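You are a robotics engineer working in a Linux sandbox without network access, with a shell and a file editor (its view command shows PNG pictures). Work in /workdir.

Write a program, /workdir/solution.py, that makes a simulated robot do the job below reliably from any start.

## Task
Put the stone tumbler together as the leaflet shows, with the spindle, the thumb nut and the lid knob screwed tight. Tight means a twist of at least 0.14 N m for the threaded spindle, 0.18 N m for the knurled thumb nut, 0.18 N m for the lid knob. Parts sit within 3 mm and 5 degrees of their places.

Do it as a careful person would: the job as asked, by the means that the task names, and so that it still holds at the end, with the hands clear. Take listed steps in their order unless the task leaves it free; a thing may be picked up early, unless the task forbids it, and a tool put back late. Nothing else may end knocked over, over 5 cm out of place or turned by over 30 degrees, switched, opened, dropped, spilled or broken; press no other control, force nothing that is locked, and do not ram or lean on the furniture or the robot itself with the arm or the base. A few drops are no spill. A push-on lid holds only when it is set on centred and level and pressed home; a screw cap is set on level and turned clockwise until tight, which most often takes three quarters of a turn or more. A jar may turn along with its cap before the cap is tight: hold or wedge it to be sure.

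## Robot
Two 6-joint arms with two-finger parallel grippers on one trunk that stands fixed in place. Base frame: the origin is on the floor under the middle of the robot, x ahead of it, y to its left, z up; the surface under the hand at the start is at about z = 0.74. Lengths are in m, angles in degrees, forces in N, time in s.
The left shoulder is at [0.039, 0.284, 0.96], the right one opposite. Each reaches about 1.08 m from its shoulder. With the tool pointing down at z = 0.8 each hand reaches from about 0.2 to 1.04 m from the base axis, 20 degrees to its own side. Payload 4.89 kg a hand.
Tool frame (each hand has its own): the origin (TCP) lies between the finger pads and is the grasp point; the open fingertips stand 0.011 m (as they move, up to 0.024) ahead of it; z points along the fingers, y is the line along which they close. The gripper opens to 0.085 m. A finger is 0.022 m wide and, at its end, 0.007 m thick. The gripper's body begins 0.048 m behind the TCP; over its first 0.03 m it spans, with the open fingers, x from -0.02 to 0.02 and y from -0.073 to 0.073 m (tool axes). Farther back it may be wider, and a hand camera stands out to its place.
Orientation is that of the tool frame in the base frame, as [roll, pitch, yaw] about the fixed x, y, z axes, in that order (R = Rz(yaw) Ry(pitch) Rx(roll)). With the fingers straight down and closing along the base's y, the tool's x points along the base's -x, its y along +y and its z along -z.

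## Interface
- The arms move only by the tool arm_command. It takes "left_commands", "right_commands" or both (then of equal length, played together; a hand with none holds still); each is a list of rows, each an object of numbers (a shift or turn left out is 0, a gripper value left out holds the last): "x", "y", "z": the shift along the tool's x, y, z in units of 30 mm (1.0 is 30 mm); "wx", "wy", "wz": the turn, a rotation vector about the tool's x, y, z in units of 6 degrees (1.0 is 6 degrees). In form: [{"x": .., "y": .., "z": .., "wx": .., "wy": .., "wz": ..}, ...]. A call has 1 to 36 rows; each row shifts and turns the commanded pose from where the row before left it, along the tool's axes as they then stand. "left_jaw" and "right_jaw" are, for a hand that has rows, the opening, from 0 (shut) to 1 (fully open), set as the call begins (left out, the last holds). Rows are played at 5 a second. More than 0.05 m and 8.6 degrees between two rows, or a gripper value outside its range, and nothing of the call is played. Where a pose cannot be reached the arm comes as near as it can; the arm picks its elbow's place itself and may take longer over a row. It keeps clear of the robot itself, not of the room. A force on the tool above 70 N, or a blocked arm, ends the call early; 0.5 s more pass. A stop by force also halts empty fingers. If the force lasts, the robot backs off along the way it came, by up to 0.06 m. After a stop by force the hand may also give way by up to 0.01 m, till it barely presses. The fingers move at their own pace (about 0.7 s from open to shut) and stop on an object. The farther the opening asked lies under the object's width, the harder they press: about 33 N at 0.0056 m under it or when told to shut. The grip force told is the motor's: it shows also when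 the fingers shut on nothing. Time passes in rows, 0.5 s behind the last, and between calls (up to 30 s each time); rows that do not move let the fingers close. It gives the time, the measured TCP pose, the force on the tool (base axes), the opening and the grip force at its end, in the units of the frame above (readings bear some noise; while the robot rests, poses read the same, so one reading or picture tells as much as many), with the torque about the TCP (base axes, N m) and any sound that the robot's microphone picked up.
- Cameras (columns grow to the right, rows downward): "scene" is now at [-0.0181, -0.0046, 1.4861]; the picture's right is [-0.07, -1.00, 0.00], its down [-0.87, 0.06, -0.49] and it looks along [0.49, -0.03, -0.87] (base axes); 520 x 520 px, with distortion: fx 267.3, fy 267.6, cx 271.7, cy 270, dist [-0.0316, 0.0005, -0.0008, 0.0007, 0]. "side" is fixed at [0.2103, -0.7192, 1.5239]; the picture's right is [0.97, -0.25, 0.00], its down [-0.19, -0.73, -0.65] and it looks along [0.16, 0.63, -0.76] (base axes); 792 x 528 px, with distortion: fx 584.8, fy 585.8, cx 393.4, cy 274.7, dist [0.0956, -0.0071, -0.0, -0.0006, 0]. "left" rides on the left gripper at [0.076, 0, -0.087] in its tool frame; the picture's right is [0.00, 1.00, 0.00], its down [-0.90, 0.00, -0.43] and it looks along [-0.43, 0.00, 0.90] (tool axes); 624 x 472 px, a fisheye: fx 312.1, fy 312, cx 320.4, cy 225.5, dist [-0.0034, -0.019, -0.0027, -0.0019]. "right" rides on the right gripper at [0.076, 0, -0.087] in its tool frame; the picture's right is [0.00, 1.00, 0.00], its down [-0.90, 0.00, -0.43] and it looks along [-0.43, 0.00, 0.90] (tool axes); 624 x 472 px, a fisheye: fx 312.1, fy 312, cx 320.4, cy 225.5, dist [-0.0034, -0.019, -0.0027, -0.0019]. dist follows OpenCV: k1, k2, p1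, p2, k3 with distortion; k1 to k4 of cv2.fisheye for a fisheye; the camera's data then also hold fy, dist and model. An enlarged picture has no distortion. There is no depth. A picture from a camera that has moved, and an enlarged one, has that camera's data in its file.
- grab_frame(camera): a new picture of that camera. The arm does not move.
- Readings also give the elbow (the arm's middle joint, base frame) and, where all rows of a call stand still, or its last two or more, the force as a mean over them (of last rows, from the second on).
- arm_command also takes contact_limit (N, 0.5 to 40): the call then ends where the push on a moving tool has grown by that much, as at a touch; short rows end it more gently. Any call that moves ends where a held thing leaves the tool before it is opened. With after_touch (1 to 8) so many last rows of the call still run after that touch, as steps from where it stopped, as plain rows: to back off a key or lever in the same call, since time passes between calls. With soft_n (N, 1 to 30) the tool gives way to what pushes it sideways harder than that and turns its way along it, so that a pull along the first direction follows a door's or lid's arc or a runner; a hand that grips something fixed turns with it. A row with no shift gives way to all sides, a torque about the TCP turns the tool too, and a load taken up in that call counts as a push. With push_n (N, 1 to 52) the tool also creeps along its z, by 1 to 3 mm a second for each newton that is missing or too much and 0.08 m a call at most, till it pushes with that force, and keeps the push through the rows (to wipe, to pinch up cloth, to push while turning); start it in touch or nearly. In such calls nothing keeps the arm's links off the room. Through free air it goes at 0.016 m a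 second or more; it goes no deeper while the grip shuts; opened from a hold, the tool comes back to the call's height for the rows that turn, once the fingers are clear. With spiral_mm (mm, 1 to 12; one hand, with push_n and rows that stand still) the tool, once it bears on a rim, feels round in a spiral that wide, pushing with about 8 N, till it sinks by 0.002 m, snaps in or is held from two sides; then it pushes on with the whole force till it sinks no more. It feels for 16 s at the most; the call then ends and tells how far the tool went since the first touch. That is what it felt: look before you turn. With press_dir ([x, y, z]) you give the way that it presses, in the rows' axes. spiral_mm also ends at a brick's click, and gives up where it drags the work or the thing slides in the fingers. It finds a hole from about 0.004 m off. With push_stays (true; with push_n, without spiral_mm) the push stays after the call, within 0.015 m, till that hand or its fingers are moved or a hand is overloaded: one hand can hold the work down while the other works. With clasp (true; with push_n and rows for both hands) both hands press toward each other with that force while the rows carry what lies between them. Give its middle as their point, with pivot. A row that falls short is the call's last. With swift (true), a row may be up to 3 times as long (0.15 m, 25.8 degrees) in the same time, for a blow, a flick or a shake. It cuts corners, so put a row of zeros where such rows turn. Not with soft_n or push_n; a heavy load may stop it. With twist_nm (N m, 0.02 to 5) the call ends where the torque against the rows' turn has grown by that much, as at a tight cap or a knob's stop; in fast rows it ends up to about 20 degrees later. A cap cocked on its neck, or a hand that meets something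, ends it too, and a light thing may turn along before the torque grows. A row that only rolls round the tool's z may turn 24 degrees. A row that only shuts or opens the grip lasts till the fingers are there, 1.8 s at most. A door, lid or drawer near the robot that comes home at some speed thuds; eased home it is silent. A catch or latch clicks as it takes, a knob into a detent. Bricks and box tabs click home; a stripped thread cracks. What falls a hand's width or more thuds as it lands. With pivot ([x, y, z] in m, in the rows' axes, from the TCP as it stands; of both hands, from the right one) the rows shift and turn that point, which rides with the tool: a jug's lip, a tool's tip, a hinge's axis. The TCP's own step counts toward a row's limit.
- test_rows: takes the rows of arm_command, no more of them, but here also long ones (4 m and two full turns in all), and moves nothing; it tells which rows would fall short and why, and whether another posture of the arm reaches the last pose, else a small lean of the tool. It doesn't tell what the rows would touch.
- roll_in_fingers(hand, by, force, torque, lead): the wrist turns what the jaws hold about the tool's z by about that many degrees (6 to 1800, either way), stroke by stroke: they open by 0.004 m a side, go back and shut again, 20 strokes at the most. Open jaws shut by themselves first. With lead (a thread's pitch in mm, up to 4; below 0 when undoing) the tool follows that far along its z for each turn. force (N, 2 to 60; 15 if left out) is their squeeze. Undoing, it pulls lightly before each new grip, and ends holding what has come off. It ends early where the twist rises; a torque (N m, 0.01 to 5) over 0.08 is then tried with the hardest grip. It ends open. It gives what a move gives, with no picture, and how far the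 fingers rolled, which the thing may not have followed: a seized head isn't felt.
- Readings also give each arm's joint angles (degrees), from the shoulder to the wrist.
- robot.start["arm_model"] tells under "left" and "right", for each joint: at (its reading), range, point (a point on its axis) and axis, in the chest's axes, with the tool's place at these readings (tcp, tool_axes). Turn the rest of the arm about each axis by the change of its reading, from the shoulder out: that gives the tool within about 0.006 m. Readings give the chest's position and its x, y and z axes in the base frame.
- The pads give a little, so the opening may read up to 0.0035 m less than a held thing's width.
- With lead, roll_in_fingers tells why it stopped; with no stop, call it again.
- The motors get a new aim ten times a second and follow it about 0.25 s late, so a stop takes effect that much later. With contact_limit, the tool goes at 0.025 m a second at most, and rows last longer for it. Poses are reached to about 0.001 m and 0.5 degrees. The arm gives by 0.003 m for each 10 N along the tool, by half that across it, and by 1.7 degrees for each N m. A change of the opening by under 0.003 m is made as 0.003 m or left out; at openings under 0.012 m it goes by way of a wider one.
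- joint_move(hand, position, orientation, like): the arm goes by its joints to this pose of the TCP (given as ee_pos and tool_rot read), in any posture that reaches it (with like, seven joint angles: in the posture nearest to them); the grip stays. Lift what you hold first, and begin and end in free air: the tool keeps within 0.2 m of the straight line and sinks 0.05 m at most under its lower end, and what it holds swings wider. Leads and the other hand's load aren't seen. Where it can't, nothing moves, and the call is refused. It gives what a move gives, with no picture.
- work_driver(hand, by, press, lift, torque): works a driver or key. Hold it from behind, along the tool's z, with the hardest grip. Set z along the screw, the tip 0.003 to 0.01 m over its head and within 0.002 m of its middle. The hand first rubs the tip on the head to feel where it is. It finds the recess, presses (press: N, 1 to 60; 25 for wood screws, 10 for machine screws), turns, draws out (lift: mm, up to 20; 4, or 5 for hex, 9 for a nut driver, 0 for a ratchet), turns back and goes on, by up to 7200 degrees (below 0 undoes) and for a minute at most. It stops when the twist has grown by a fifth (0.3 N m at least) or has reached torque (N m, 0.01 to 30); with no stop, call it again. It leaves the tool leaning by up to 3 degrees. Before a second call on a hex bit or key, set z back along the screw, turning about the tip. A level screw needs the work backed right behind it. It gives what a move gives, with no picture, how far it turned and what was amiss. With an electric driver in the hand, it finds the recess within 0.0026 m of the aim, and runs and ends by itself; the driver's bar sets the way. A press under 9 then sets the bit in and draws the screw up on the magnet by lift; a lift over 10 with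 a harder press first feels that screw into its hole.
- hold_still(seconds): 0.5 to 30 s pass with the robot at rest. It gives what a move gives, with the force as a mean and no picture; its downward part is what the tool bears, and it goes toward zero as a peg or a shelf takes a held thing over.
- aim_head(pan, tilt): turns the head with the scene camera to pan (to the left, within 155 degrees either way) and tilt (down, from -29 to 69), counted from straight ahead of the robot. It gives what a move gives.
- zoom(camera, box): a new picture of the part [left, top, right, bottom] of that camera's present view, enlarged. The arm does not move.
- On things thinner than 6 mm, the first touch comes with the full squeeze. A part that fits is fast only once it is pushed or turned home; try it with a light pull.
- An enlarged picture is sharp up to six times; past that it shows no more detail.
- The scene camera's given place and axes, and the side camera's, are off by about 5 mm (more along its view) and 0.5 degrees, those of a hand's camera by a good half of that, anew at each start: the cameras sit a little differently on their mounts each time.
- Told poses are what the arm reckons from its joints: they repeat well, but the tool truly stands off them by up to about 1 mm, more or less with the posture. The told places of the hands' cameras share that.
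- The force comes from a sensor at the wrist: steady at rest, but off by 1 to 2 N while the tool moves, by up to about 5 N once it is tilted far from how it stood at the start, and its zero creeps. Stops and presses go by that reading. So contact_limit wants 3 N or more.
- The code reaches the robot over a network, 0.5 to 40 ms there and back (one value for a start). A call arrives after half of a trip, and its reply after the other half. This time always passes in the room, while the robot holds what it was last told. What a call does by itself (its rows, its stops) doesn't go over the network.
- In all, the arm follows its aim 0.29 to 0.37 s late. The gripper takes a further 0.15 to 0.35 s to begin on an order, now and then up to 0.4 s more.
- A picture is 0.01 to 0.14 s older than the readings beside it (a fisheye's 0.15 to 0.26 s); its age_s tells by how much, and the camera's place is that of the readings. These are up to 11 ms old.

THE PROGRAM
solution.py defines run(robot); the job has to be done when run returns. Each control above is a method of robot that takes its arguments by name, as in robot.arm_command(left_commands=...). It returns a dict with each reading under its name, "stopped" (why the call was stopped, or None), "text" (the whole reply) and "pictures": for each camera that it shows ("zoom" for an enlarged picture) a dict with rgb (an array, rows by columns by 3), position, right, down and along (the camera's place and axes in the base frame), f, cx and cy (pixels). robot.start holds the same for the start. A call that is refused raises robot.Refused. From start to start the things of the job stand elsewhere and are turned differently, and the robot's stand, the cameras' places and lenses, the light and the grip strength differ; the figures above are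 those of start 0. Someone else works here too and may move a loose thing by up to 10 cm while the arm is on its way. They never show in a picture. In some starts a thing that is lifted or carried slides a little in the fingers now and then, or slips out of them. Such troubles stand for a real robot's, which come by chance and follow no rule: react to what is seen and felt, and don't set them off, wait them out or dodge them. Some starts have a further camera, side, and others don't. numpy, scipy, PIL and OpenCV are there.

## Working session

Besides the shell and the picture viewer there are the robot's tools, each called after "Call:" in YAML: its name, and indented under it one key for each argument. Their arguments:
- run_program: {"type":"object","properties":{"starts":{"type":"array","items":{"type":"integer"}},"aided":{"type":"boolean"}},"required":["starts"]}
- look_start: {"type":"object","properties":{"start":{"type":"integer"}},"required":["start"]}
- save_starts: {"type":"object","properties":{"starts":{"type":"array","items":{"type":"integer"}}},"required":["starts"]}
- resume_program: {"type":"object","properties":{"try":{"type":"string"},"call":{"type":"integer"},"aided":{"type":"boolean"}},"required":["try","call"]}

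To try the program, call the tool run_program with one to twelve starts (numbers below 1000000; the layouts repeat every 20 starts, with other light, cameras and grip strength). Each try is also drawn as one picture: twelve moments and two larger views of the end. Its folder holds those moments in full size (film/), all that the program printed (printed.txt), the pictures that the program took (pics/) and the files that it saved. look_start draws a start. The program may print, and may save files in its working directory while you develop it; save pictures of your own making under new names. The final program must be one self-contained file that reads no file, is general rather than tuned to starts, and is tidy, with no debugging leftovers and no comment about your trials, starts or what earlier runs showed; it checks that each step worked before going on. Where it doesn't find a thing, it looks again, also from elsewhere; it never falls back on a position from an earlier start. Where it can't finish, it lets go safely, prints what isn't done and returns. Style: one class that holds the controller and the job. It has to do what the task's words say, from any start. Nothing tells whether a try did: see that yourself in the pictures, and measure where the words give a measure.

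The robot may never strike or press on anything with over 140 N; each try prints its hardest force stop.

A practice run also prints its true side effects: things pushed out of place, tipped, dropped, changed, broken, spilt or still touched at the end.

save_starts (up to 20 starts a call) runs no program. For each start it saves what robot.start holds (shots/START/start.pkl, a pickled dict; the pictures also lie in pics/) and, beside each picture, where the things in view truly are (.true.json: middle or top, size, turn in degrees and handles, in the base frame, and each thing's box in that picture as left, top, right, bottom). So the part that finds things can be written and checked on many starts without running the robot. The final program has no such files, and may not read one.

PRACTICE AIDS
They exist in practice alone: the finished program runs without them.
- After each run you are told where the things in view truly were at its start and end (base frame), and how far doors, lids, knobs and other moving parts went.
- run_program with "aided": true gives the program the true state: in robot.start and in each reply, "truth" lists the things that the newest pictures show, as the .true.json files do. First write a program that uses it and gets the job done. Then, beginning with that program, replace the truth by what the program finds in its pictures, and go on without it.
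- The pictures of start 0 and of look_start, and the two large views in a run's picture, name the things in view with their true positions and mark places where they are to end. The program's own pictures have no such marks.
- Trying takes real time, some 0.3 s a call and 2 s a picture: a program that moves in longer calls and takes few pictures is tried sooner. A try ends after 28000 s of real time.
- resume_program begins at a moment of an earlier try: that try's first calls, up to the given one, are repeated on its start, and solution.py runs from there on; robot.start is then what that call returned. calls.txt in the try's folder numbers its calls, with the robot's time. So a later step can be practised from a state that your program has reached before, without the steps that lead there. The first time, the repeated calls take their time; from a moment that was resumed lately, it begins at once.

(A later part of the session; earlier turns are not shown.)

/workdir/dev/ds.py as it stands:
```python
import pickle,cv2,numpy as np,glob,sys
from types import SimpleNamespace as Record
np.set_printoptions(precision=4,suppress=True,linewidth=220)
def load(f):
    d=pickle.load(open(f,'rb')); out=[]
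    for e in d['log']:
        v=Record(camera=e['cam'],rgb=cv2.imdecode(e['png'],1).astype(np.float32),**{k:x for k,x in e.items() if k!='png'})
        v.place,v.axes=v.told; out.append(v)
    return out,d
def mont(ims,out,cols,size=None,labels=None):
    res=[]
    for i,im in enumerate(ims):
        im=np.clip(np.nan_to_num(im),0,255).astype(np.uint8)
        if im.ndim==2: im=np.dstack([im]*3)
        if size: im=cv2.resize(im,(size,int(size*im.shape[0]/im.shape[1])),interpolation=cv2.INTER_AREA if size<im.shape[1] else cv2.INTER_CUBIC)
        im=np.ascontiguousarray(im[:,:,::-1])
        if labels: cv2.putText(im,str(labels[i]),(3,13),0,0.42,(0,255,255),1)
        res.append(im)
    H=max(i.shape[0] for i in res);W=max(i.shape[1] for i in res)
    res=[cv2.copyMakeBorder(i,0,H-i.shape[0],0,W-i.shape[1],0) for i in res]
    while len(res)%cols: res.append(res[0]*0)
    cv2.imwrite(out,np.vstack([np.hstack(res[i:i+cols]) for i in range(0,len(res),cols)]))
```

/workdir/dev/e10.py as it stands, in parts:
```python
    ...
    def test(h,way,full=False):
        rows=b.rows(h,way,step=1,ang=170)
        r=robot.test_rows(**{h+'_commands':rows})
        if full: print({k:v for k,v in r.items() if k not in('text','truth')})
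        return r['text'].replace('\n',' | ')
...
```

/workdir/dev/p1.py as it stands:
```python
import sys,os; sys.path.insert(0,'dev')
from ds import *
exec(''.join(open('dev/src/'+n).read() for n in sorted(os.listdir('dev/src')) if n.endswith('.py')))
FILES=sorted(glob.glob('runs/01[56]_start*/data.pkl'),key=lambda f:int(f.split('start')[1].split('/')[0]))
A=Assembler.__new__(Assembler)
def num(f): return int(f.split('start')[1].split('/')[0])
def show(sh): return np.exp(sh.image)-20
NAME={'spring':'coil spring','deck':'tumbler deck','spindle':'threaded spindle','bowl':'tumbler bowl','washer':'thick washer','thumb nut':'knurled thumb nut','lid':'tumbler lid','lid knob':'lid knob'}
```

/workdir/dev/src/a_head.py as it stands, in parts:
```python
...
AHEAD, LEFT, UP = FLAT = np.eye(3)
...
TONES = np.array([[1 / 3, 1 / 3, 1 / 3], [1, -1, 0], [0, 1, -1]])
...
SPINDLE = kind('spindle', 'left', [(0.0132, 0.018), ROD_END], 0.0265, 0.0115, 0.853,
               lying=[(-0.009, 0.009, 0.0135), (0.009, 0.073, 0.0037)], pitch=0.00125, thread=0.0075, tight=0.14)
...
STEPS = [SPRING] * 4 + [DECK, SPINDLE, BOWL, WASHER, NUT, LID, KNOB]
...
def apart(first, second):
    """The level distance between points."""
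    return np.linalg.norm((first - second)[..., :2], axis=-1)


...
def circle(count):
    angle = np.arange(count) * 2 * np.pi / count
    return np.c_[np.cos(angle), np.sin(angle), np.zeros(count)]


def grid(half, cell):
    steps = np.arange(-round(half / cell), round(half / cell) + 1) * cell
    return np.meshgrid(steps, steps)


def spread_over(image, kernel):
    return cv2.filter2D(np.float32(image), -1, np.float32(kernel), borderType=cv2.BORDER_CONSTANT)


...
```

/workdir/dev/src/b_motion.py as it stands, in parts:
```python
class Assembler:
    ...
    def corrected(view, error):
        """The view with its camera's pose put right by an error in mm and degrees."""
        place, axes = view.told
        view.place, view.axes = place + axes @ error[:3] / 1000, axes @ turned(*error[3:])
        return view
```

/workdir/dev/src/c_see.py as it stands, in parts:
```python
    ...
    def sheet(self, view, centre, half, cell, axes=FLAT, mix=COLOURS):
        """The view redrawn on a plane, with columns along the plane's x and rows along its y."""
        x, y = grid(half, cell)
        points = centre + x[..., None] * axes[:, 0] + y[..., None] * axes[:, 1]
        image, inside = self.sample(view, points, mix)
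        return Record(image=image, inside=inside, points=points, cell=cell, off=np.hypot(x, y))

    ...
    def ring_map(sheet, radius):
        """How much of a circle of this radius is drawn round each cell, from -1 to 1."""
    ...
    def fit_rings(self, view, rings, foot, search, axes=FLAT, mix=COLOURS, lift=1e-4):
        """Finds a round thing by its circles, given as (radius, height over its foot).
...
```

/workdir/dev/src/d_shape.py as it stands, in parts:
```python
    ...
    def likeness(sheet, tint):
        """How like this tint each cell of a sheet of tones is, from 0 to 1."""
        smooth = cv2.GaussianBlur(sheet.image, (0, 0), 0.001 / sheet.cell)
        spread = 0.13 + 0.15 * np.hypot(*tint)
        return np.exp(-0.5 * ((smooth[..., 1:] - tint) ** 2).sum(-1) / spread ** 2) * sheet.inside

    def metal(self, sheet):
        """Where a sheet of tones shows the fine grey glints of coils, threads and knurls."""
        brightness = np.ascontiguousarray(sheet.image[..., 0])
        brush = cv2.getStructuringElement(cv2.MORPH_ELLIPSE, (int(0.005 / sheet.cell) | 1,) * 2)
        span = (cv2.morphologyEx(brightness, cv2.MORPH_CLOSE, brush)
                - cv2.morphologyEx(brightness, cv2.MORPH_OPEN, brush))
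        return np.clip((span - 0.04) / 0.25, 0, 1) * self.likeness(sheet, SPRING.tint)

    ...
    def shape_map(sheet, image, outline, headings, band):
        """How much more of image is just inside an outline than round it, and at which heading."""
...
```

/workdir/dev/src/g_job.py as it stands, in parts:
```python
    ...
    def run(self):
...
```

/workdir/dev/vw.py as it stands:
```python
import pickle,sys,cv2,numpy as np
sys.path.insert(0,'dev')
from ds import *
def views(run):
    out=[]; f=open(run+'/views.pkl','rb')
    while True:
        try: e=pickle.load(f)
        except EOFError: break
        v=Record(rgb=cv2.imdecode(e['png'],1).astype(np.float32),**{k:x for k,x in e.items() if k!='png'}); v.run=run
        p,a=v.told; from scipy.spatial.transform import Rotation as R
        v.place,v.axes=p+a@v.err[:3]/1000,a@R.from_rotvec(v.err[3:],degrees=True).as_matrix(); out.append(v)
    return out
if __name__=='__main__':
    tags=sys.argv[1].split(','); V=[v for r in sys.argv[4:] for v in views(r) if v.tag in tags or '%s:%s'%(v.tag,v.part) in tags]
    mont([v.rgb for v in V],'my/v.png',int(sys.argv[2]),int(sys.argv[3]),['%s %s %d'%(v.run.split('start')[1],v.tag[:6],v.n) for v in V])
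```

View /workdir/my/v.png

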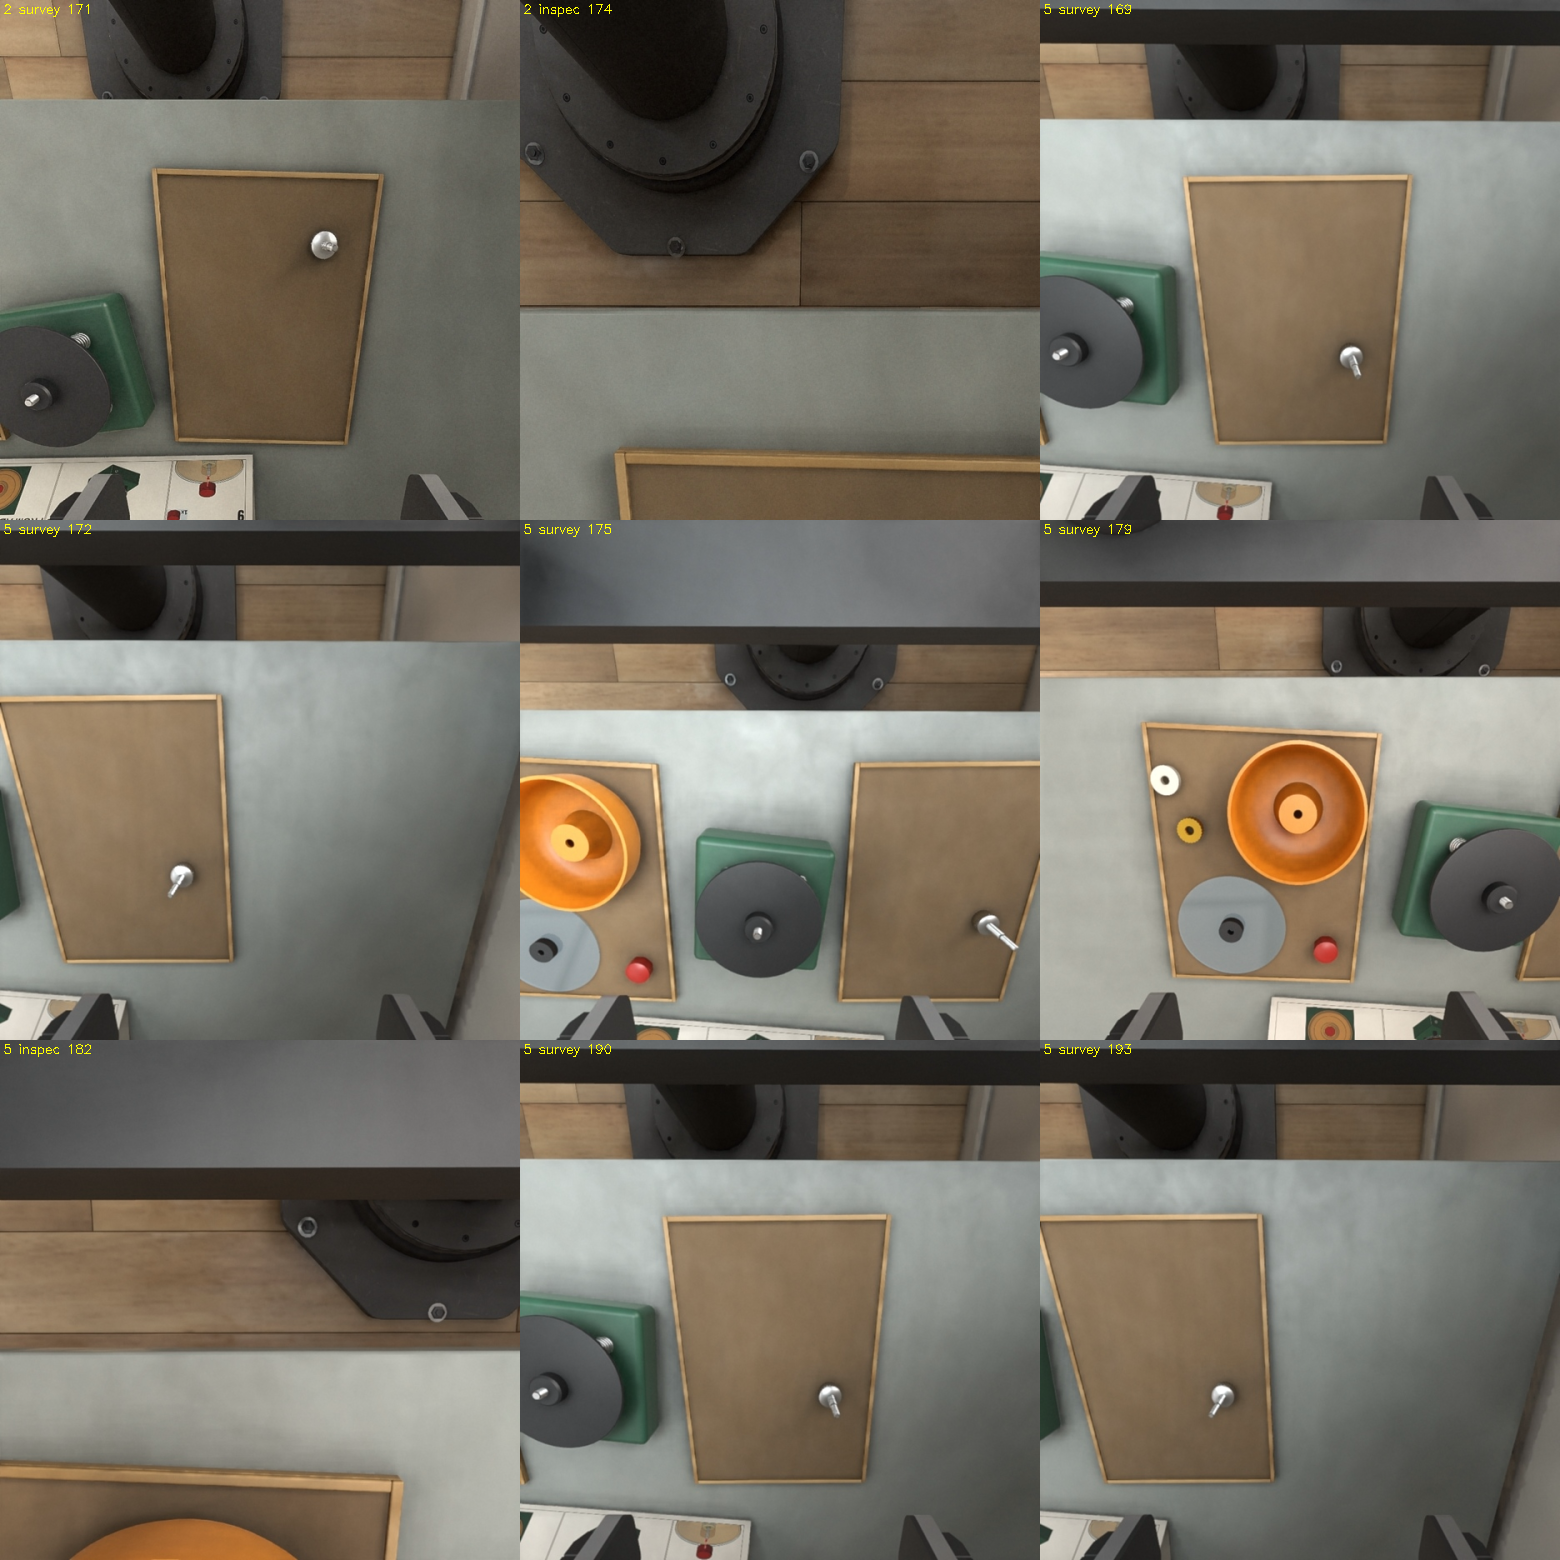

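```bash
cd /workdir && for f in runs/0[12][0789]_start*/log.txt; do grep -q "left the fingers" $f && { echo "## $f"; grep -B7 -A7 "left the fingers" $f | cut -c1-150; }; done
```

```text
## runs/017_start3/log.txt
inspect spindle (array([0.4816, 0.1759, 0.749 ]), np.float64(86.4)) truth ([0.484, 0.207, 0.758], 99)
grip stand yaw 86 tilt 55 room 0.0019
#136 t255 l n29 [0.4853 0.2346 0.8014] [ 86. -55.   3.] F [-1.5, -0.2, -1.1] Mz 0.19 w 0.0425   
#137 t259 l n17 [0.4833 0.1949 0.7736] [ 86. -55.   3.] F [-1.7, 0.2, -0.1] Mz 0.23 w 0.0425 {'contact_limit': 5}  
#138 t260 l n2 [0.4832 0.1953 0.7742] [ 86. -55.   4.] F [-1.9, -0.5, 2.8] Mz 0.19 w 0.0265   
release [0.5217 0.2222 0.7763] [90. 40. -0.] room 0.0218
#140 t268 l n34 [0.5217 0.2219 0.8009] [90. 40. -0.] F [0.7, -0.1, 1.0] Mz 0.08 w 0.0  stopped in row 33 (left hand): the held thing left the tool; th
TROUBLE the spindle left the fingers
=== install spindle call 140 t 268.2
#142 t275 l n29 [0.5824 0.1745 1.1118] [ 0.  0. -0.] F [-0.4, -0.3, 0.1] Mz -0.01 w 0.085   
survey [('spindle', [0.545, 0.172])]
#145 t278 l n9 [0.611  0.1709 0.931 ] [ 0.  0. -0.] F [0.0, -0.2, 0.2] Mz -0.01 w 0.085   
inspect spindle (array([0.5451, 0.1709, 0.749 ]), np.float64(279.6)) truth ([0.552, 0.142, 0.758], 99)
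grip shift yaw 280 tilt 0 room 0.0434
#148 t285 l n24 [0.5458 0.1663 0.8113] [-81.  -0.   0.] F [-0.1, 0.0, 0.1] Mz 0.02 w 0.0421   
## runs/018_start3/log.txt
left_grip_width: 0.007
left_finger_force: 26.8
left_joint angles: [31.1, 31.3, 0.0, 86.4, 117.9, 89.7, 31.6]
left_elbow: [0.2458, 0.2999, 1.323]
right_ee_pos: [0.4803, -0.4209, 1.0998]
right_tool_rot: [179.9,
#160 t419 l n2 [ 0.5626 -0.0406  0.8987] [ 1. -0.  0.] F [0.4, -0.4, -0.2] Mz -0.02 w 0.007   
TROUBLE the spindle left the fingers
=== install spindle call 160 t 418.6
#162 t422 l n15 [0.582  0.1749 1.1108] [0. 0. 0.] F [-0.5, -0.2, -0.2] Mz 0.0 w 0.0846   
survey []
#165 t425 l n8 [0.5812 0.3239 1.111 ] [0. 0. 0.] F [0.0, -0.4, -0.3] Mz 0.0 w 0.0846   
survey []
#168 t429 l n16 [ 0.5217 -0.0258  1.1115] [0. 0. 0.] F [-0.3, 0.3, 0.0] Mz -0.02 w 0.0846   
survey [('spindle', [0.327, -0.007])]
## runs/020_start0/log.txt
#159 t272 l n11 [0.3961 0.2269 0.9321] [0. 0. 0.] F [0.2, 0.4, 0.6] Mz -0.01 w 0.0851   
inspect spindle (array([0.3261, 0.2401, 0.749 ]), None) truth ([0.327, 0.24, 0.79], 0)
grip fit yaw 0 tilt 0 room 0.0457
#162 t275 l n7 [0.3263 0.2402 0.8761] [-0. -0.  0.] F [0.6, 0.1, 0.6] Mz -0.01 w 0.0423   
#163 t282 l n30 [0.3267 0.2397 0.7839] [-0. -0.  0.] F [-0.2, -0.5, 0.3] Mz -0.02 w 0.0423 {'contact_limit': 5}  
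#164 t284 l n2 [0.3267 0.2397 0.784 ] [-0.  0. -0.] F [-0.1, -0.4, 0.5] Mz -0.02 w 0.0269   
#165 t286 l n20 [0.3315 0.2297 0.9185] [-0.  0. -0.] F [0.3, 0.2, 0.7] Mz -0.03 w 0.0  stopped in row 8 (left hand): the held thing left the tool; the
TROUBLE the spindle left the fingers
=== install spindle call 165 t 285.6
#167 t288 l n10 [0.3881 0.2197 1.1117] [ 0. -0.  0.] F [-0.2, -0.2, 0.3] Mz -0.01 w 0.0851   
survey [('spindle', [0.36, 0.206])]
#170 t291 l n9 [0.425  0.2057 0.9316] [ 0. -0.  0.] F [0.2, -0.2, 0.5] Mz -0.02 w 0.0851   
inspect spindle (array([0.3575, 0.2074, 0.749 ]), np.float64(350.4)) truth ([0.39, 0.202, 0.758], 99)
grip stand yaw 350 tilt 55 room 0.0300
#173 t297 l n18 [0.3765 0.2046 0.8092] [-10.   9.  54.] F [2.4, -2.8, -0.2] Mz -0.33 w 0.0423   
## runs/020_start3/log.txt
#289 t592 r n13 [ 0.6806 -0.352   0.8761] [ 0. -0. -0.] F [0.5, -0.2, 0.7] Mz 0.01 w 0.0846   
inspect thumb nut (array([ 0.6043, -0.3542,  0.749 ]), None) truth ([0.604, -0.354, 0.755], 0)
grip fit yaw 0 tilt 0 room 0.0113
#292 t596 r n16 [ 0.6044 -0.3538  0.8124] [ 0. -0.  0.] F [0.1, -0.8, 0.8] Mz 0.02 w 0.0437   
#293 t600 r n14 [ 0.6052 -0.3541  0.7755] [ 0. -0.  0.] F [0.3, -0.6, 0.4] Mz 0.01 w 0.0437 {'contact_limit': 5}  
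#294 t602 r n2 [ 0.6052 -0.3541  0.7756] [ 0. -0. -0.] F [0.3, -0.7, 0.6] Mz 0.0 w 0.0281   
#295 t604 r n22 [ 0.606  -0.3473  0.9809] [ 0. -0.  0.] F [0.4, -0.6, 0.6] Mz -0.01 w 0.0  stopped in row 10 (right hand): the held thing left the too
TROUBLE the thumb nut left the fingers
=== install thumb nut call 295 t 603.8
#297 t606 r n8 [ 0.6091 -0.2716  1.1132] [ 0. -0. -0.] F [0.3, -0.6, -0.1] Mz 0.0 w 0.085   
survey [('lid', [0.715, -0.312]), ('lid knob', [0.701, -0.191]), ('thumb nut', [0.607, -0.353])]
#300 t610 r n13 [ 0.6839 -0.3519  0.8754] [-0. -0.  0.] F [0.3, -0.5, 0.7] Mz -0.01 w 0.085   
inspect thumb nut (array([ 0.6078, -0.3535,  0.749 ]), None) truth ([0.607, -0.353, 0.755], 0)
grip fit yaw 0 tilt 0 room 0.0119
#303 t614 r n16 [ 0.6078 -0.3537  0.8119] [-0. -0.  0.] F [0.3, -0.6, 1.0] Mz 0.02 w 0.0433   
## runs/020_start6/log.txt
inspect spindle (array([0.456 , 0.2392, 0.749 ]), np.float64(178.8)) truth ([0.425, 0.24, 0.758], 99)
grip stand yaw 359 tilt -40 room 0.0415
#184 t312 l n15 [0.4386 0.2395 0.8138] [ -1.  -1. -40.] F [0.4, 1.8, 0.5] Mz -0.17 w 0.0429   
#185 t315 l n14 [0.4391 0.2396 0.7758] [ -1.  -1. -40.] F [-0.1, 1.6, 1.1] Mz -0.15 w 0.0429 {'contact_limit': 5}  
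#186 t316 l n2 [0.4391 0.2395 0.7758] [ -1.  -1. -40.] F [-0.2, 1.1, 1.9] Mz -0.14 w 0.0268   
release [0.3817 0.2402 0.7736] [ 0.  0. 55.] room 0.0338
#188 t321 l n34 [0.3995 0.2403 0.9156] [-1. -0. 28.] F [0.8, -0.7, -0.8] Mz -0.06 w 0.0  stopped in row 20 (left hand): the held thing left the tool; 
TROUBLE the spindle left the fingers
=== install spindle call 188 t 321.4
#190 t324 l n10 [0.396  0.2389 1.1111] [-0.  0.  0.] F [0.0, 0.0, -0.6] Mz -0.01 w 0.0848   
survey [('spindle', [0.382, 0.14])]
#193 t327 l n10 [0.4479 0.1393 0.931 ] [-0.  0.  0.] F [-0.8, -0.4, -0.6] Mz 0.01 w 0.0848   
inspect spindle (array([0.3825, 0.1407, 0.749 ]), np.float64(205.2)) truth ([0.355, 0.128, 0.757], 101)
grip stand yaw 385 tilt -40 room 0.0022
#196 t332 l n17 [0.3673 0.1339 0.814 ] [ 25.  17. -36.] F [0.2, 1.9, 0.4] Mz -0.13 w 0.0424   
```

```bash
cd /workdir && for f in runs/0[12][0789]_start*/log.txt; do grep -q "did not close" $f && { echo "## $f"; grep -B6 -A6 "did not close" $f | grep "inspect\|TROUBLE\|survey" | cut -c1-190; }; done; ls runs/020_start3; cat runs/020_start3/printed.txt | tail -20
```

```text
## runs/017_start3/log.txt
inspect spring (array([0.5751, 0.1968, 0.749 ]), None) truth ([0.576, 0.197, 0.765], 0)
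TROUBLE the fingers did not close on the spring
survey [('deck', [0.692, 0.229]), ('spindle', [0.481, 0.174]), ('spring', [0.595, 0.271]), ('spring', [0.498, 0.268])]
inspect spring (array([0.5919, 0.2694, 0.749 ]), None) truth ([0.593, 0.27, 0.765], 0)
## runs/018_start1/log.txt
inspect spring (array([0.3172, 0.2788, 0.749 ]), None) truth ([0.318, 0.279, 0.765], 0)
TROUBLE the fingers did not close on the spring
survey [('deck', [0.492, 0.231]), ('spindle', [0.387, 0.22]), ('spring', [0.297, 0.192])]
inspect spring (array([0.2983, 0.1943, 0.749 ]), None) truth ([0.298, 0.194, 0.765], 0)
## runs/020_start2/log.txt
inspect spindle (array([0.2554, 0.1491, 0.74  ]), None) truth ([0.396, 0.245, 0.79], 0)
TROUBLE the fingers did not close on the spindle
survey [('spindle', [0.269, 0.149])]
inspect spindle (array([0.2562, 0.1501, 0.74  ]), None) truth ([0.396, 0.245, 0.79], 0)
TROUBLE the fingers did not close on the spindle
survey [('spindle', [0.269, 0.149])]
inspect spindle (array([0.2553, 0.1509, 0.74  ]), None) truth ([0.396, 0.245, 0.79], 0)
TROUBLE the fingers did not close on the spindle
## runs/020_start4/log.txt
inspect bowl (array([ 0.4486, -0.1802,  0.749 ]), None) truth ([0.449, -0.18, 0.783], 0)
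TROUBLE the fingers did not close on the bowl
survey [('bowl', [0.457, -0.229]), ('lid', [0.6, -0.26]), ('lid knob', [0.656, -0.159]), ('thumb nut', [0.409, -0.361]), ('washer', [0.489, -0.319])]
inspect bowl (array([ 0.4566, -0.2296,  0.749 ]), None) truth ([0.457, -0.23, 0.783], 0)
## runs/020_start5/log.txt
inspect spindle (array([ 0.2061, -0.2554,  0.74  ]), None) truth ([0.451, 0.197, 0.79], 0)
TROUBLE the fingers did not close on the spindle
survey []
survey []
## runs/020_start6/log.txt
inspect deck (array([0.4933, 0.2201, 0.749 ]), None) truth ([0.493, 0.22, 0.771], 0)
TROUBLE the fingers did not close on the deck
survey [('deck', [0.512, 0.275]), ('spindle', [0.402, 0.289])]
inspect deck (array([0.512 , 0.2745, 0.749 ]), None) truth ([0.512, 0.275, 0.771], 0)
## runs/020_start7/log.txt
inspect spindle (array([0.2563, 0.1221, 0.74  ]), None) truth ([0.413, 0.139, 0.79], 0)
TROUBLE the fingers did not close on the spindle
survey [('spindle', [0.261, 0.118])]
inspect spindle None truth ([0.413, 0.139, 0.79], 0)
calls.txt
film
film.png
log.txt
pics
printed.txt
solution.py
state_028.pkl
state_049.pkl
state_069.pkl
state_089.pkl
state_109.pkl
state_136.pkl
state_241.pkl
state_262.pkl
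state_284.pkl
state_295.pkl
state_384.pkl
state_404.pkl
views.pkl
TROUBLE the thumb nut left the fingers
placed 11 t 984.8
```

```bash
cd /workdir && cat > /tmp/t3.py <<'E'
exec(open('dev/p1.py').read())
from vw import views
import glob
V=[v for r in sorted(glob.glob('runs/01[789]_*')+glob.glob('runs/02*')) if os.path.exists(r+'/views.pkl') for v in views(r)]
pickle.dump([vars(v) for v in V],open('/tmp/V.pkl','wb'))
import collections
print(collections.Counter(v.tag for v in V))
for v in V:
    if v.tag=='survey' and 'threaded spindle' in v.truth and v.done in(4,5):
        t=v.truth['threaded spindle'][0]; c=np.array(t['centre'])
        if np.abs(c-v.centre)[:2].max()>.2: continue
        def level(h): return A.sheet(v,v.centre+UP*h,.23,.001,mix=TONES)
        sh=level(.011); s,hd=A.shape_map(sh,A.metal(sh),SPINDLE.lying,range(0,360,5),.005)
        out=[]
        def ev(sh,s,r):
            d=apart(sh.points,c); far=d>.06; k=np.unravel_index(np.argmax(s*far),s.shape)
            return '%.2f/%.2f at %s'%(s[d<r].max(),s[k],np.round(sh.points[k][:2]-v.centre[:2],2))
        out.append(ev(sh,s,.04))
        x,y=grid(.016,.001); disc=np.hypot(x,y)<=.0142
        sh=level(.0165); e=A.ring_map(sh,.0132); lk=spread_over(A.likeness(sh,SPINDLE.tint),disc/disc.sum())
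        out.append(ev(sh,np.sqrt(np.maximum(e,0)*np.maximum(lk,0)),.04))
        print(v.run[5:],v.n,'tilt',t['tilt'],out)
E
python /tmp/t3.py
```

```text
bash:  4790 Killed                     python /tmp/t3.py
```

```bash
cd /workdir && free -g | head -2; nproc; rm -f /tmp/V.pkl; cat >> dev/p1.py <<'E'
def allviews(pattern,test):
    for r in sorted(sum([glob.glob('runs/'+p) for p in pattern.split()],[])):
        if not os.path.exists(r+'/views.pkl'): continue
        f=open(r+'/views.pkl','rb')
        while True:
            try: e=pickle.load(f)
            except EOFError: break
            v=Record(**e); v.run=r[5:]
            if not test(v): continue
            v.rgb=cv2.imdecode(v.png,1).astype(np.float32); yield A.corrected(v,v.err)
E
cat > /tmp/t3.py <<'E'
exec(open('dev/p1.py').read())
for v in allviews('01[789]_* 02*',lambda v:v.tag=='survey' and 'threaded spindle' in v.truth and v.done in(4,5)):
        t=v.truth['threaded spindle'][0]; c=np.array(t['centre'])
        if np.abs(c-v.centre)[:2].max()>.2: continue
        def level(h): return A.sheet(v,v.centre+UP*h,.23,.001,mix=TONES)
        sh=level(.011); s,hd=A.shape_map(sh,A.metal(sh),SPINDLE.lying,range(0,360,5),.005)
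        out=[]
        def ev(sh,s,r):
            d=apart(sh.points,c); far=d>.06; k=np.unravel_index(np.argmax(s*far),s.shape)
            return '%.2f/%.2f at %s'%(s[d<r].max(),s[k],np.round(sh.points[k][:2]-v.centre[:2],2))
        out.append(ev(sh,s,.04))
        x,y=grid(.016,.001); disc=np.hypot(x,y)<=.0142
        sh=level(.0165); e=A.ring_map(sh,.0132); lk=spread_over(A.likeness(sh,SPINDLE.tint),disc/disc.sum())
        out.append(ev(sh,np.sqrt(np.maximum(e,0)*np.maximum(lk,0)),.04))
        print(v.run,v.n,v.done,'tilt',t['tilt'],out)
E
python /tmp/t3.py
```

```text
               total        used        free      shared  buff/cache   available
Mem:               3           0           3           0           0           3
2
017_start3 110 4 tilt 99 ['0.45/0.26 at [-0.08 -0.21]', '0.62/0.71 at [0.08 0.06]']
017_start3 131 5 tilt 99 ['0.43/0.21 at [-0.09 -0.19]', '0.60/0.54 at [ 0.2  -0.18]']
017_start3 143 5 tilt 99 ['0.49/0.21 at [-0.09 -0.19]', '0.63/0.53 at [ 0.2  -0.18]']
017_start3 158 5 tilt 99 ['0.50/0.21 at [-0.09 -0.19]', '0.65/0.55 at [ 0.2  -0.18]']
017_start3 173 5 tilt 0 ['0.11/0.20 at [-0.09 -0.19]', '0.86/0.54 at [ 0.2  -0.18]']
017_start3 176 5 tilt 0 ['0.18/0.12 at [-0.22 -0.13]', '0.78/0.51 at [0.2  0.19]']
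017_start3 192 5 tilt 0 ['0.10/0.20 at [-0.09 -0.19]', '0.86/0.53 at [ 0.2  -0.18]']
017_start3 195 5 tilt 0 ['0.18/0.13 at [-0.21 -0.13]', '0.78/0.53 at [0.2 0.2]']
018_start1 126 4 tilt 99 ['0.58/0.27 at [-0.05 -0.23]', '0.70/0.76 at [ 0.07 -0.02]']
018_start1 147 5 tilt 99 ['0.55/0.20 at [ 0.19 -0.22]', '0.68/0.61 at [-0.21 -0.02]']
018_start1 162 5 tilt 0 ['0.12/0.19 at [-0.05 -0.2 ]', '0.88/0.61 at [-0.21 -0.14]']
018_start14 115 4 tilt 107 ['0.46/0.15 at [-0.01 -0.23]', '0.56/0.73 at [ 0.07 -0.02]']
018_start14 136 5 tilt 107 ['0.44/0.17 at [-0.01 -0.23]', '0.57/0.62 at [-0.21 -0.18]']
018_start14 151 5 tilt 98 ['0.47/0.15 at [-0.01 -0.23]', '0.66/0.61 at [-0.21 -0.17]']
018_start14 166 5 tilt 0 ['0.12/0.16 at [-0.01 -0.22]', '0.82/0.64 at [-0.21 -0.18]']
018_start3 100 4 tilt 99 ['0.46/0.28 at [-0.08 -0.21]', '0.61/0.69 at [0.08 0.06]']
018_start3 121 5 tilt 99 ['0.43/0.21 at [-0.09 -0.19]', '0.62/0.53 at [ 0.2  -0.18]']
018_start3 136 5 tilt 0 ['0.09/0.21 at [-0.09 -0.19]', '0.86/0.54 at [ 0.2  -0.18]']
018_start3 142 5 tilt 0 ['0.18/0.13 at [-0.21 -0.13]', '0.78/0.50 at [0.2  0.19]']
018_start3 169 5 tilt 0 ['0.25/0.17 at [-0.22 -0.01]', '0.65/0.59 at [-0.2   0.04]']
018_start3 176 5 tilt 0 ['0.12/0.14 at [0.21 0.11]', '0.55/0.81 at [ 0.11 -0.09]']
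018_start3 189 5 tilt 0 ['0.28/0.18 at [-0.22 -0.01]', '0.64/0.56 at [-0.2   0.04]']
018_start3 196 5 tilt 0 ['0.11/0.12 at [0.21 0.08]', '0.58/0.81 at [ 0.11 -0.09]']
018_start4 106 4 tilt 88 ['0.48/0.30 at [ 0.05 -0.22]', '0.76/0.73 at [ 0.09 -0.02]']
018_start4 127 5 tilt 88 ['0.45/0.18 at [ 0.05 -0.21]', '0.75/0.58 at [ 0.05 -0.21]']
018_start4 142 5 tilt 0 ['0.10/0.18 at [ 0.05 -0.21]', '0.89/0.58 at [ 0.05 -0.21]']
019_start1 3 5 tilt 99 ['0.56/0.22 at [ 0.19 -0.22]', '0.68/0.62 at [-0.21 -0.14]']
019_start1 18 5 tilt 0 ['0.11/0.17 at [ 0.19 -0.04]', '0.87/0.61 at [-0.21 -0.14]']
020_start0 112 4 tilt 100 ['0.42/0.18 at [-0.2  -0.04]', '0.79/0.69 at [ 0.07 -0.01]']
020_start0 139 5 tilt 100 ['0.44/0.19 at [-0.2  -0.04]', '0.81/0.60 at [-0.21 -0.01]']
020_start0 154 5 tilt 0 ['0.06/0.12 at [ 0.19 -0.1 ]', '0.93/0.63 at [-0.21 -0.01]']
020_start0 157 5 tilt 0 ['0.16/0.12 at [ 0.2  -0.16]', '0.82/0.62 at [ 0.21 -0.21]']
020_start0 168 5 tilt 99 ['0.41/0.12 at [ 0.2 -0.1]', '0.73/0.62 at [-0.21 -0.01]']
020_start0 183 5 tilt 0 ['0.12/0.11 at [ 0.2 -0.1]', '0.83/0.60 at [-0.21 -0.01]']
020_start0 186 5 tilt 0 ['0.22/0.11 at [ 0.19 -0.15]', '0.88/0.62 at [-0.21 -0.07]']
020_start2 156 5 tilt 100 ['0.46/0.29 at [ 0.01 -0.21]', '0.68/0.55 at [0.21 0.2 ]']
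020_start2 171 5 tilt 0 ['0.10/0.29 at [ 0.01 -0.22]', '0.90/0.55 at [0.21 0.2 ]']
020_start2 181 5 tilt 0 ['0.09/0.31 at [ 0.01 -0.22]', '0.90/0.56 at [-0.22 -0.14]']
020_start2 191 5 tilt 0 ['0.09/0.30 at [ 0.01 -0.21]', '0.91/0.57 at [-0.22 -0.14]']
020_start3 112 4 tilt 99 ['0.47/0.26 at [ 0.01 -0.22]', '0.61/0.68 at [0.09 0.06]']
020_start3 139 5 tilt 99 ['0.45/0.20 at [-0.08 -0.19]', '0.63/0.53 at [ 0.2  -0.18]']
020_start3 154 5 tilt 0 ['0.08/0.20 at [-0.09 -0.19]', '0.87/0.52 at [ 0.2  -0.18]']
020_start3 157 5 tilt 0 ['0.17/0.13 at [-0.21 -0.13]', '0.78/0.51 at [0.19 0.19]']
020_start4 112 4 tilt 88 ['0.48/0.30 at [ 0.05 -0.22]', '0.77/0.71 at [ 0.09 -0.02]']
020_start4 139 5 tilt 88 ['0.48/0.17 at [ 0.05 -0.22]', '0.75/0.57 at [ 0.05 -0.21]']
020_start4 154 5 tilt 0 ['0.12/0.16 at [ 0.05 -0.21]', '0.88/0.58 at [ 0.04 -0.21]']
020_start5 112 4 tilt 99 ['0.41/0.27 at [ 0.07 -0.22]', '0.80/0.80 at [ 0.07 -0.02]']
020_start5 139 5 tilt 99 ['0.45/0.14 at [ 0.2  -0.22]', '0.78/0.63 at [-0.21  0.02]']
020_start5 154 5 tilt 99 ['0.30/0.11 at [ 0.2  -0.22]', '0.81/0.58 at [-0.21  0.02]']
020_start5 169 5 tilt 0 ['0.12/0.10 at [-0.02 -0.19]', '0.81/0.58 at [ 0.21 -0.21]']
020_start5 172 5 tilt 0 ['0.11/0.09 at [-0.15 -0.04]', '0.84/0.59 at [ 0.22 -0.19]']
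020_start5 190 5 tilt 0 ['0.13/0.10 at [-0.02 -0.19]', '0.81/0.62 at [-0.21  0.02]']
020_start5 193 5 tilt 0 ['0.12/0.09 at [-0.15 -0.04]', '0.85/0.60 at [-0.21 -0.04]']
020_start5 213 5 tilt 0 ['0.12/0.12 at [ 0.2  -0.22]', '0.81/0.58 at [-0.21 -0.09]']
020_start5 216 5 tilt 0 ['0.12/0.08 at [-0.15 -0.04]', '0.85/0.59 at [-0.21 -0.03]']
020_start6 127 4 tilt 99 ['0.44/0.28 at [ 0.05 -0.2 ]', '0.71/0.77 at [ 0.07 -0.02]']
020_start6 137 4 tilt 99 ['0.44/0.28 at [ 0.15 -0.22]', '0.72/0.76 at [0.09 0.04]']
020_start6 164 5 tilt 99 ['0.43/0.18 at [ 0.04 -0.2 ]', '0.73/0.63 at [-0.21 -0.14]']
020_start6 179 5 tilt 99 ['0.44/0.19 at [ 0.04 -0.2 ]', '0.74/0.62 at [-0.21 -0.14]']
020_start6 191 5 tilt 101 ['0.44/0.17 at [ 0.04 -0.2 ]', '0.69/0.62 at [-0.21 -0.14]']
020_start6 206 5 tilt 0 ['0.13/0.20 at [ 0.05 -0.2 ]', '0.88/0.61 at [-0.21 -0.14]']
020_start7 112 4 tilt 99 ['0.53/0.26 at [-0.2  -0.02]', '0.77/0.69 at [ 0.1  -0.02]']
020_start7 139 5 tilt 99 ['0.52/0.24 at [-0.2  -0.02]', '0.75/0.61 at [ 0.21 -0.18]']
020_start7 154 5 tilt 0 ['0.11/0.22 at [-0.21 -0.01]', '0.93/0.60 at [ 0.21 -0.18]']
020_start7 164 5 tilt 0 ['0.10/0.22 at [-0.21 -0.01]', '0.93/0.61 at [ 0.2  -0.18]']
020_start7 170 5 tilt 0 ['0.18/0.27 at [-0.2  -0.08]', '0.84/0.57 at [-0.21 -0.18]']
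020_start7 176 5 tilt 0 ['0.16/0.19 at [-0.17  0.02]', '0.85/0.65 at [ 0.05 -0.03]']
020_start8 112 4 tilt 99 ['0.48/0.16 at [-0.22 -0.04]', '0.74/0.73 at [0.08 0.08]']
020_start8 139 5 tilt 99 ['0.46/0.17 at [-0.22 -0.04]', '0.73/0.59 at [-0.21 -0.01]']
020_start8 154 5 tilt 99 ['0.47/0.18 at [ 0.04 -0.22]', '0.71/0.58 at [-0.21 -0.02]']
020_start8 169 5 tilt 0 ['0.12/0.18 at [ 0.04 -0.22]', '0.88/0.57 at [0.21 0.21]']
```

```bash
cd /workdir && grep -h "^check" runs/01[789]*/log.txt runs/020*/log.txt | python -c "
import sys,re,collections,numpy as np
d=collections.defaultdict(list)
for l in sys.stdin:
    m=re.match(r'check (.*) \[(.*)\] (.*)',l); d[m[1]].append(list(map(float,m[2].split()))+[float(m[3])])
for k,v in d.items():
    v=np.array(v); print(k,len(v),'mean',v.mean(0).round(2),'min',v.min(0).round(2),'max',v.max(0).round(2))
"
cat > /tmp/t4.py <<'E'
exec(open('dev/p1.py').read())
import collections
P={p.name:p for p in STEPS}
def peak(view,rings,foot,search):
    cell = max(0.0003, max(radius for radius, _ in rings) / 90, search / 110); score=0
    for radius, height in rings:
        sheet = A.sheet(view, foot + UP * height, search + radius + 5 * cell, cell)
        middle, count = len(sheet.off) // 2, int(search / cell)
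        part = (slice(middle - count, middle + count + 1),) * 2
        score = score + A.ring_map(sheet, radius)[part]
    return score[sheet.off[part]<=search].max()/len(rings)
D=collections.defaultdict(list); rng=np.random.default_rng(0)
for v in allviews('018_* 02*',lambda v:v.tag=='inspect'):
    p=STEPS[v.done]; ts=v.truth.get(NAME[p.name]) or []
    t=min(ts,key=lambda t:apart(np.array(t['centre']),v.centre)) if ts else None
    ok=t and apart(np.array(t['centre']),v.centre)<.015 and (t['tilt']<10 or t['tilt']>170)
    foot=v.centre-UP*min(p.height,.02)
    D[p.name,'true' if ok else 'not'].append((A.fit_rings(v,p.rings,foot,.014)[1],peak(v,p.rings,foot,.014)))
    f=foot+circle(8)[rng.integers(8)]*.03
    D[p.name,'off'].append((A.fit_rings(v,p.rings,f,.014)[1],peak(v,p.rings,f,.014)))
for k in sorted(D): x=np.array(D[k]); print(k,len(x),'min',x.min(0).round(2),'max',x.max(0).round(2))
E
python /tmp/t4.py
```

```text
spring 32 mean [ 0.16 -0.02  2.12  0.95] min [-0.79 -0.63 -7.78  0.71] max [0.86 0.74 4.86 1.  ]
deck 8 mean [ 0.05  0.16 -2.91  0.83] min [ -0.99  -0.99 -10.31   0.63] max [1.1  2.06 0.04 0.99]
spindle 6 mean [ 0.02 -0.2  -1.28  1.  ] min [-0.19 -1.   -1.76  1.  ] max [ 0.28  0.26 -0.82  1.  ]
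bowl 6 mean [0.17 0.84 1.17 1.  ] min [-0.68  0.53  0.89  1.  ] max [0.75 1.35 1.58 1.  ]
washer 6 mean [-0.38 -0.52  0.84  1.  ] min [-1.08 -1.41  0.53  1.  ] max [0.59 1.59 1.2  1.  ]
thumb nut 5 mean [-0.08 -0.13  0.5   0.92] min [-0.99 -1.3  -0.48  0.79] max [1.16 1.16 1.52 1.  ]
lid 5 mean [ 0.65 -0.13 -0.22  1.  ] min [ 0.36 -0.36 -0.4   1.  ] max [0.86 0.27 0.07 1.  ]
lid knob 4 mean [-0.08  0.08  0.48  1.  ] min [-0.41 -0.09  0.28  1.  ] max [0.44 0.24 0.7  1.  ]
('bowl', 'off') 9 min [0.45 0.24] max [0.54 0.37]
('bowl', 'true') 9 min [0.97 0.93] max [1.   0.97]
('deck', 'not') 1 min [0.84 0.71] max [0.84 0.71]
('deck', 'off') 13 min [0.2  0.04] max [0.54 0.13]
('deck', 'true') 12 min [0.81 0.68] max [0.89 0.84]
('lid', 'off') 6 min [0.17 0.11] max [0.39 0.18]
('lid', 'true') 6 min [1.   0.93] max [1.   0.96]
('lid knob', 'not') 4 min [0.27 0.15] max [0.31 0.19]
('lid knob', 'off') 10 min [0.12 0.08] max [0.44 0.18]
('lid knob', 'true') 6 min [1.   0.93] max [1.   0.95]
('spindle', 'not') 32 min [0.42 0.17] max [0.68 0.54]
('spindle', 'off') 43 min [0.13 0.05] max [0.62 0.35]
('spindle', 'true') 11 min [0.62 0.66] max [0.92 0.78]
('spring', 'not') 3 min [0.56 0.25] max [0.68 0.33]
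('spring', 'off') 54 min [0.07 0.04] max [0.54 0.3 ]
('spring', 'true') 51 min [0.53 0.9 ] max [0.92 0.97]
('thumb nut', 'off') 11 min [0.1  0.06] max [0.49 0.25]
('thumb nut', 'true') 11 min [1.   0.79] max [1.   0.83]
('washer', 'off') 12 min [0.06 0.03] max [0.49 0.17]
('washer', 'true') 12 min [1.   0.98] max [1.   0.99]
```

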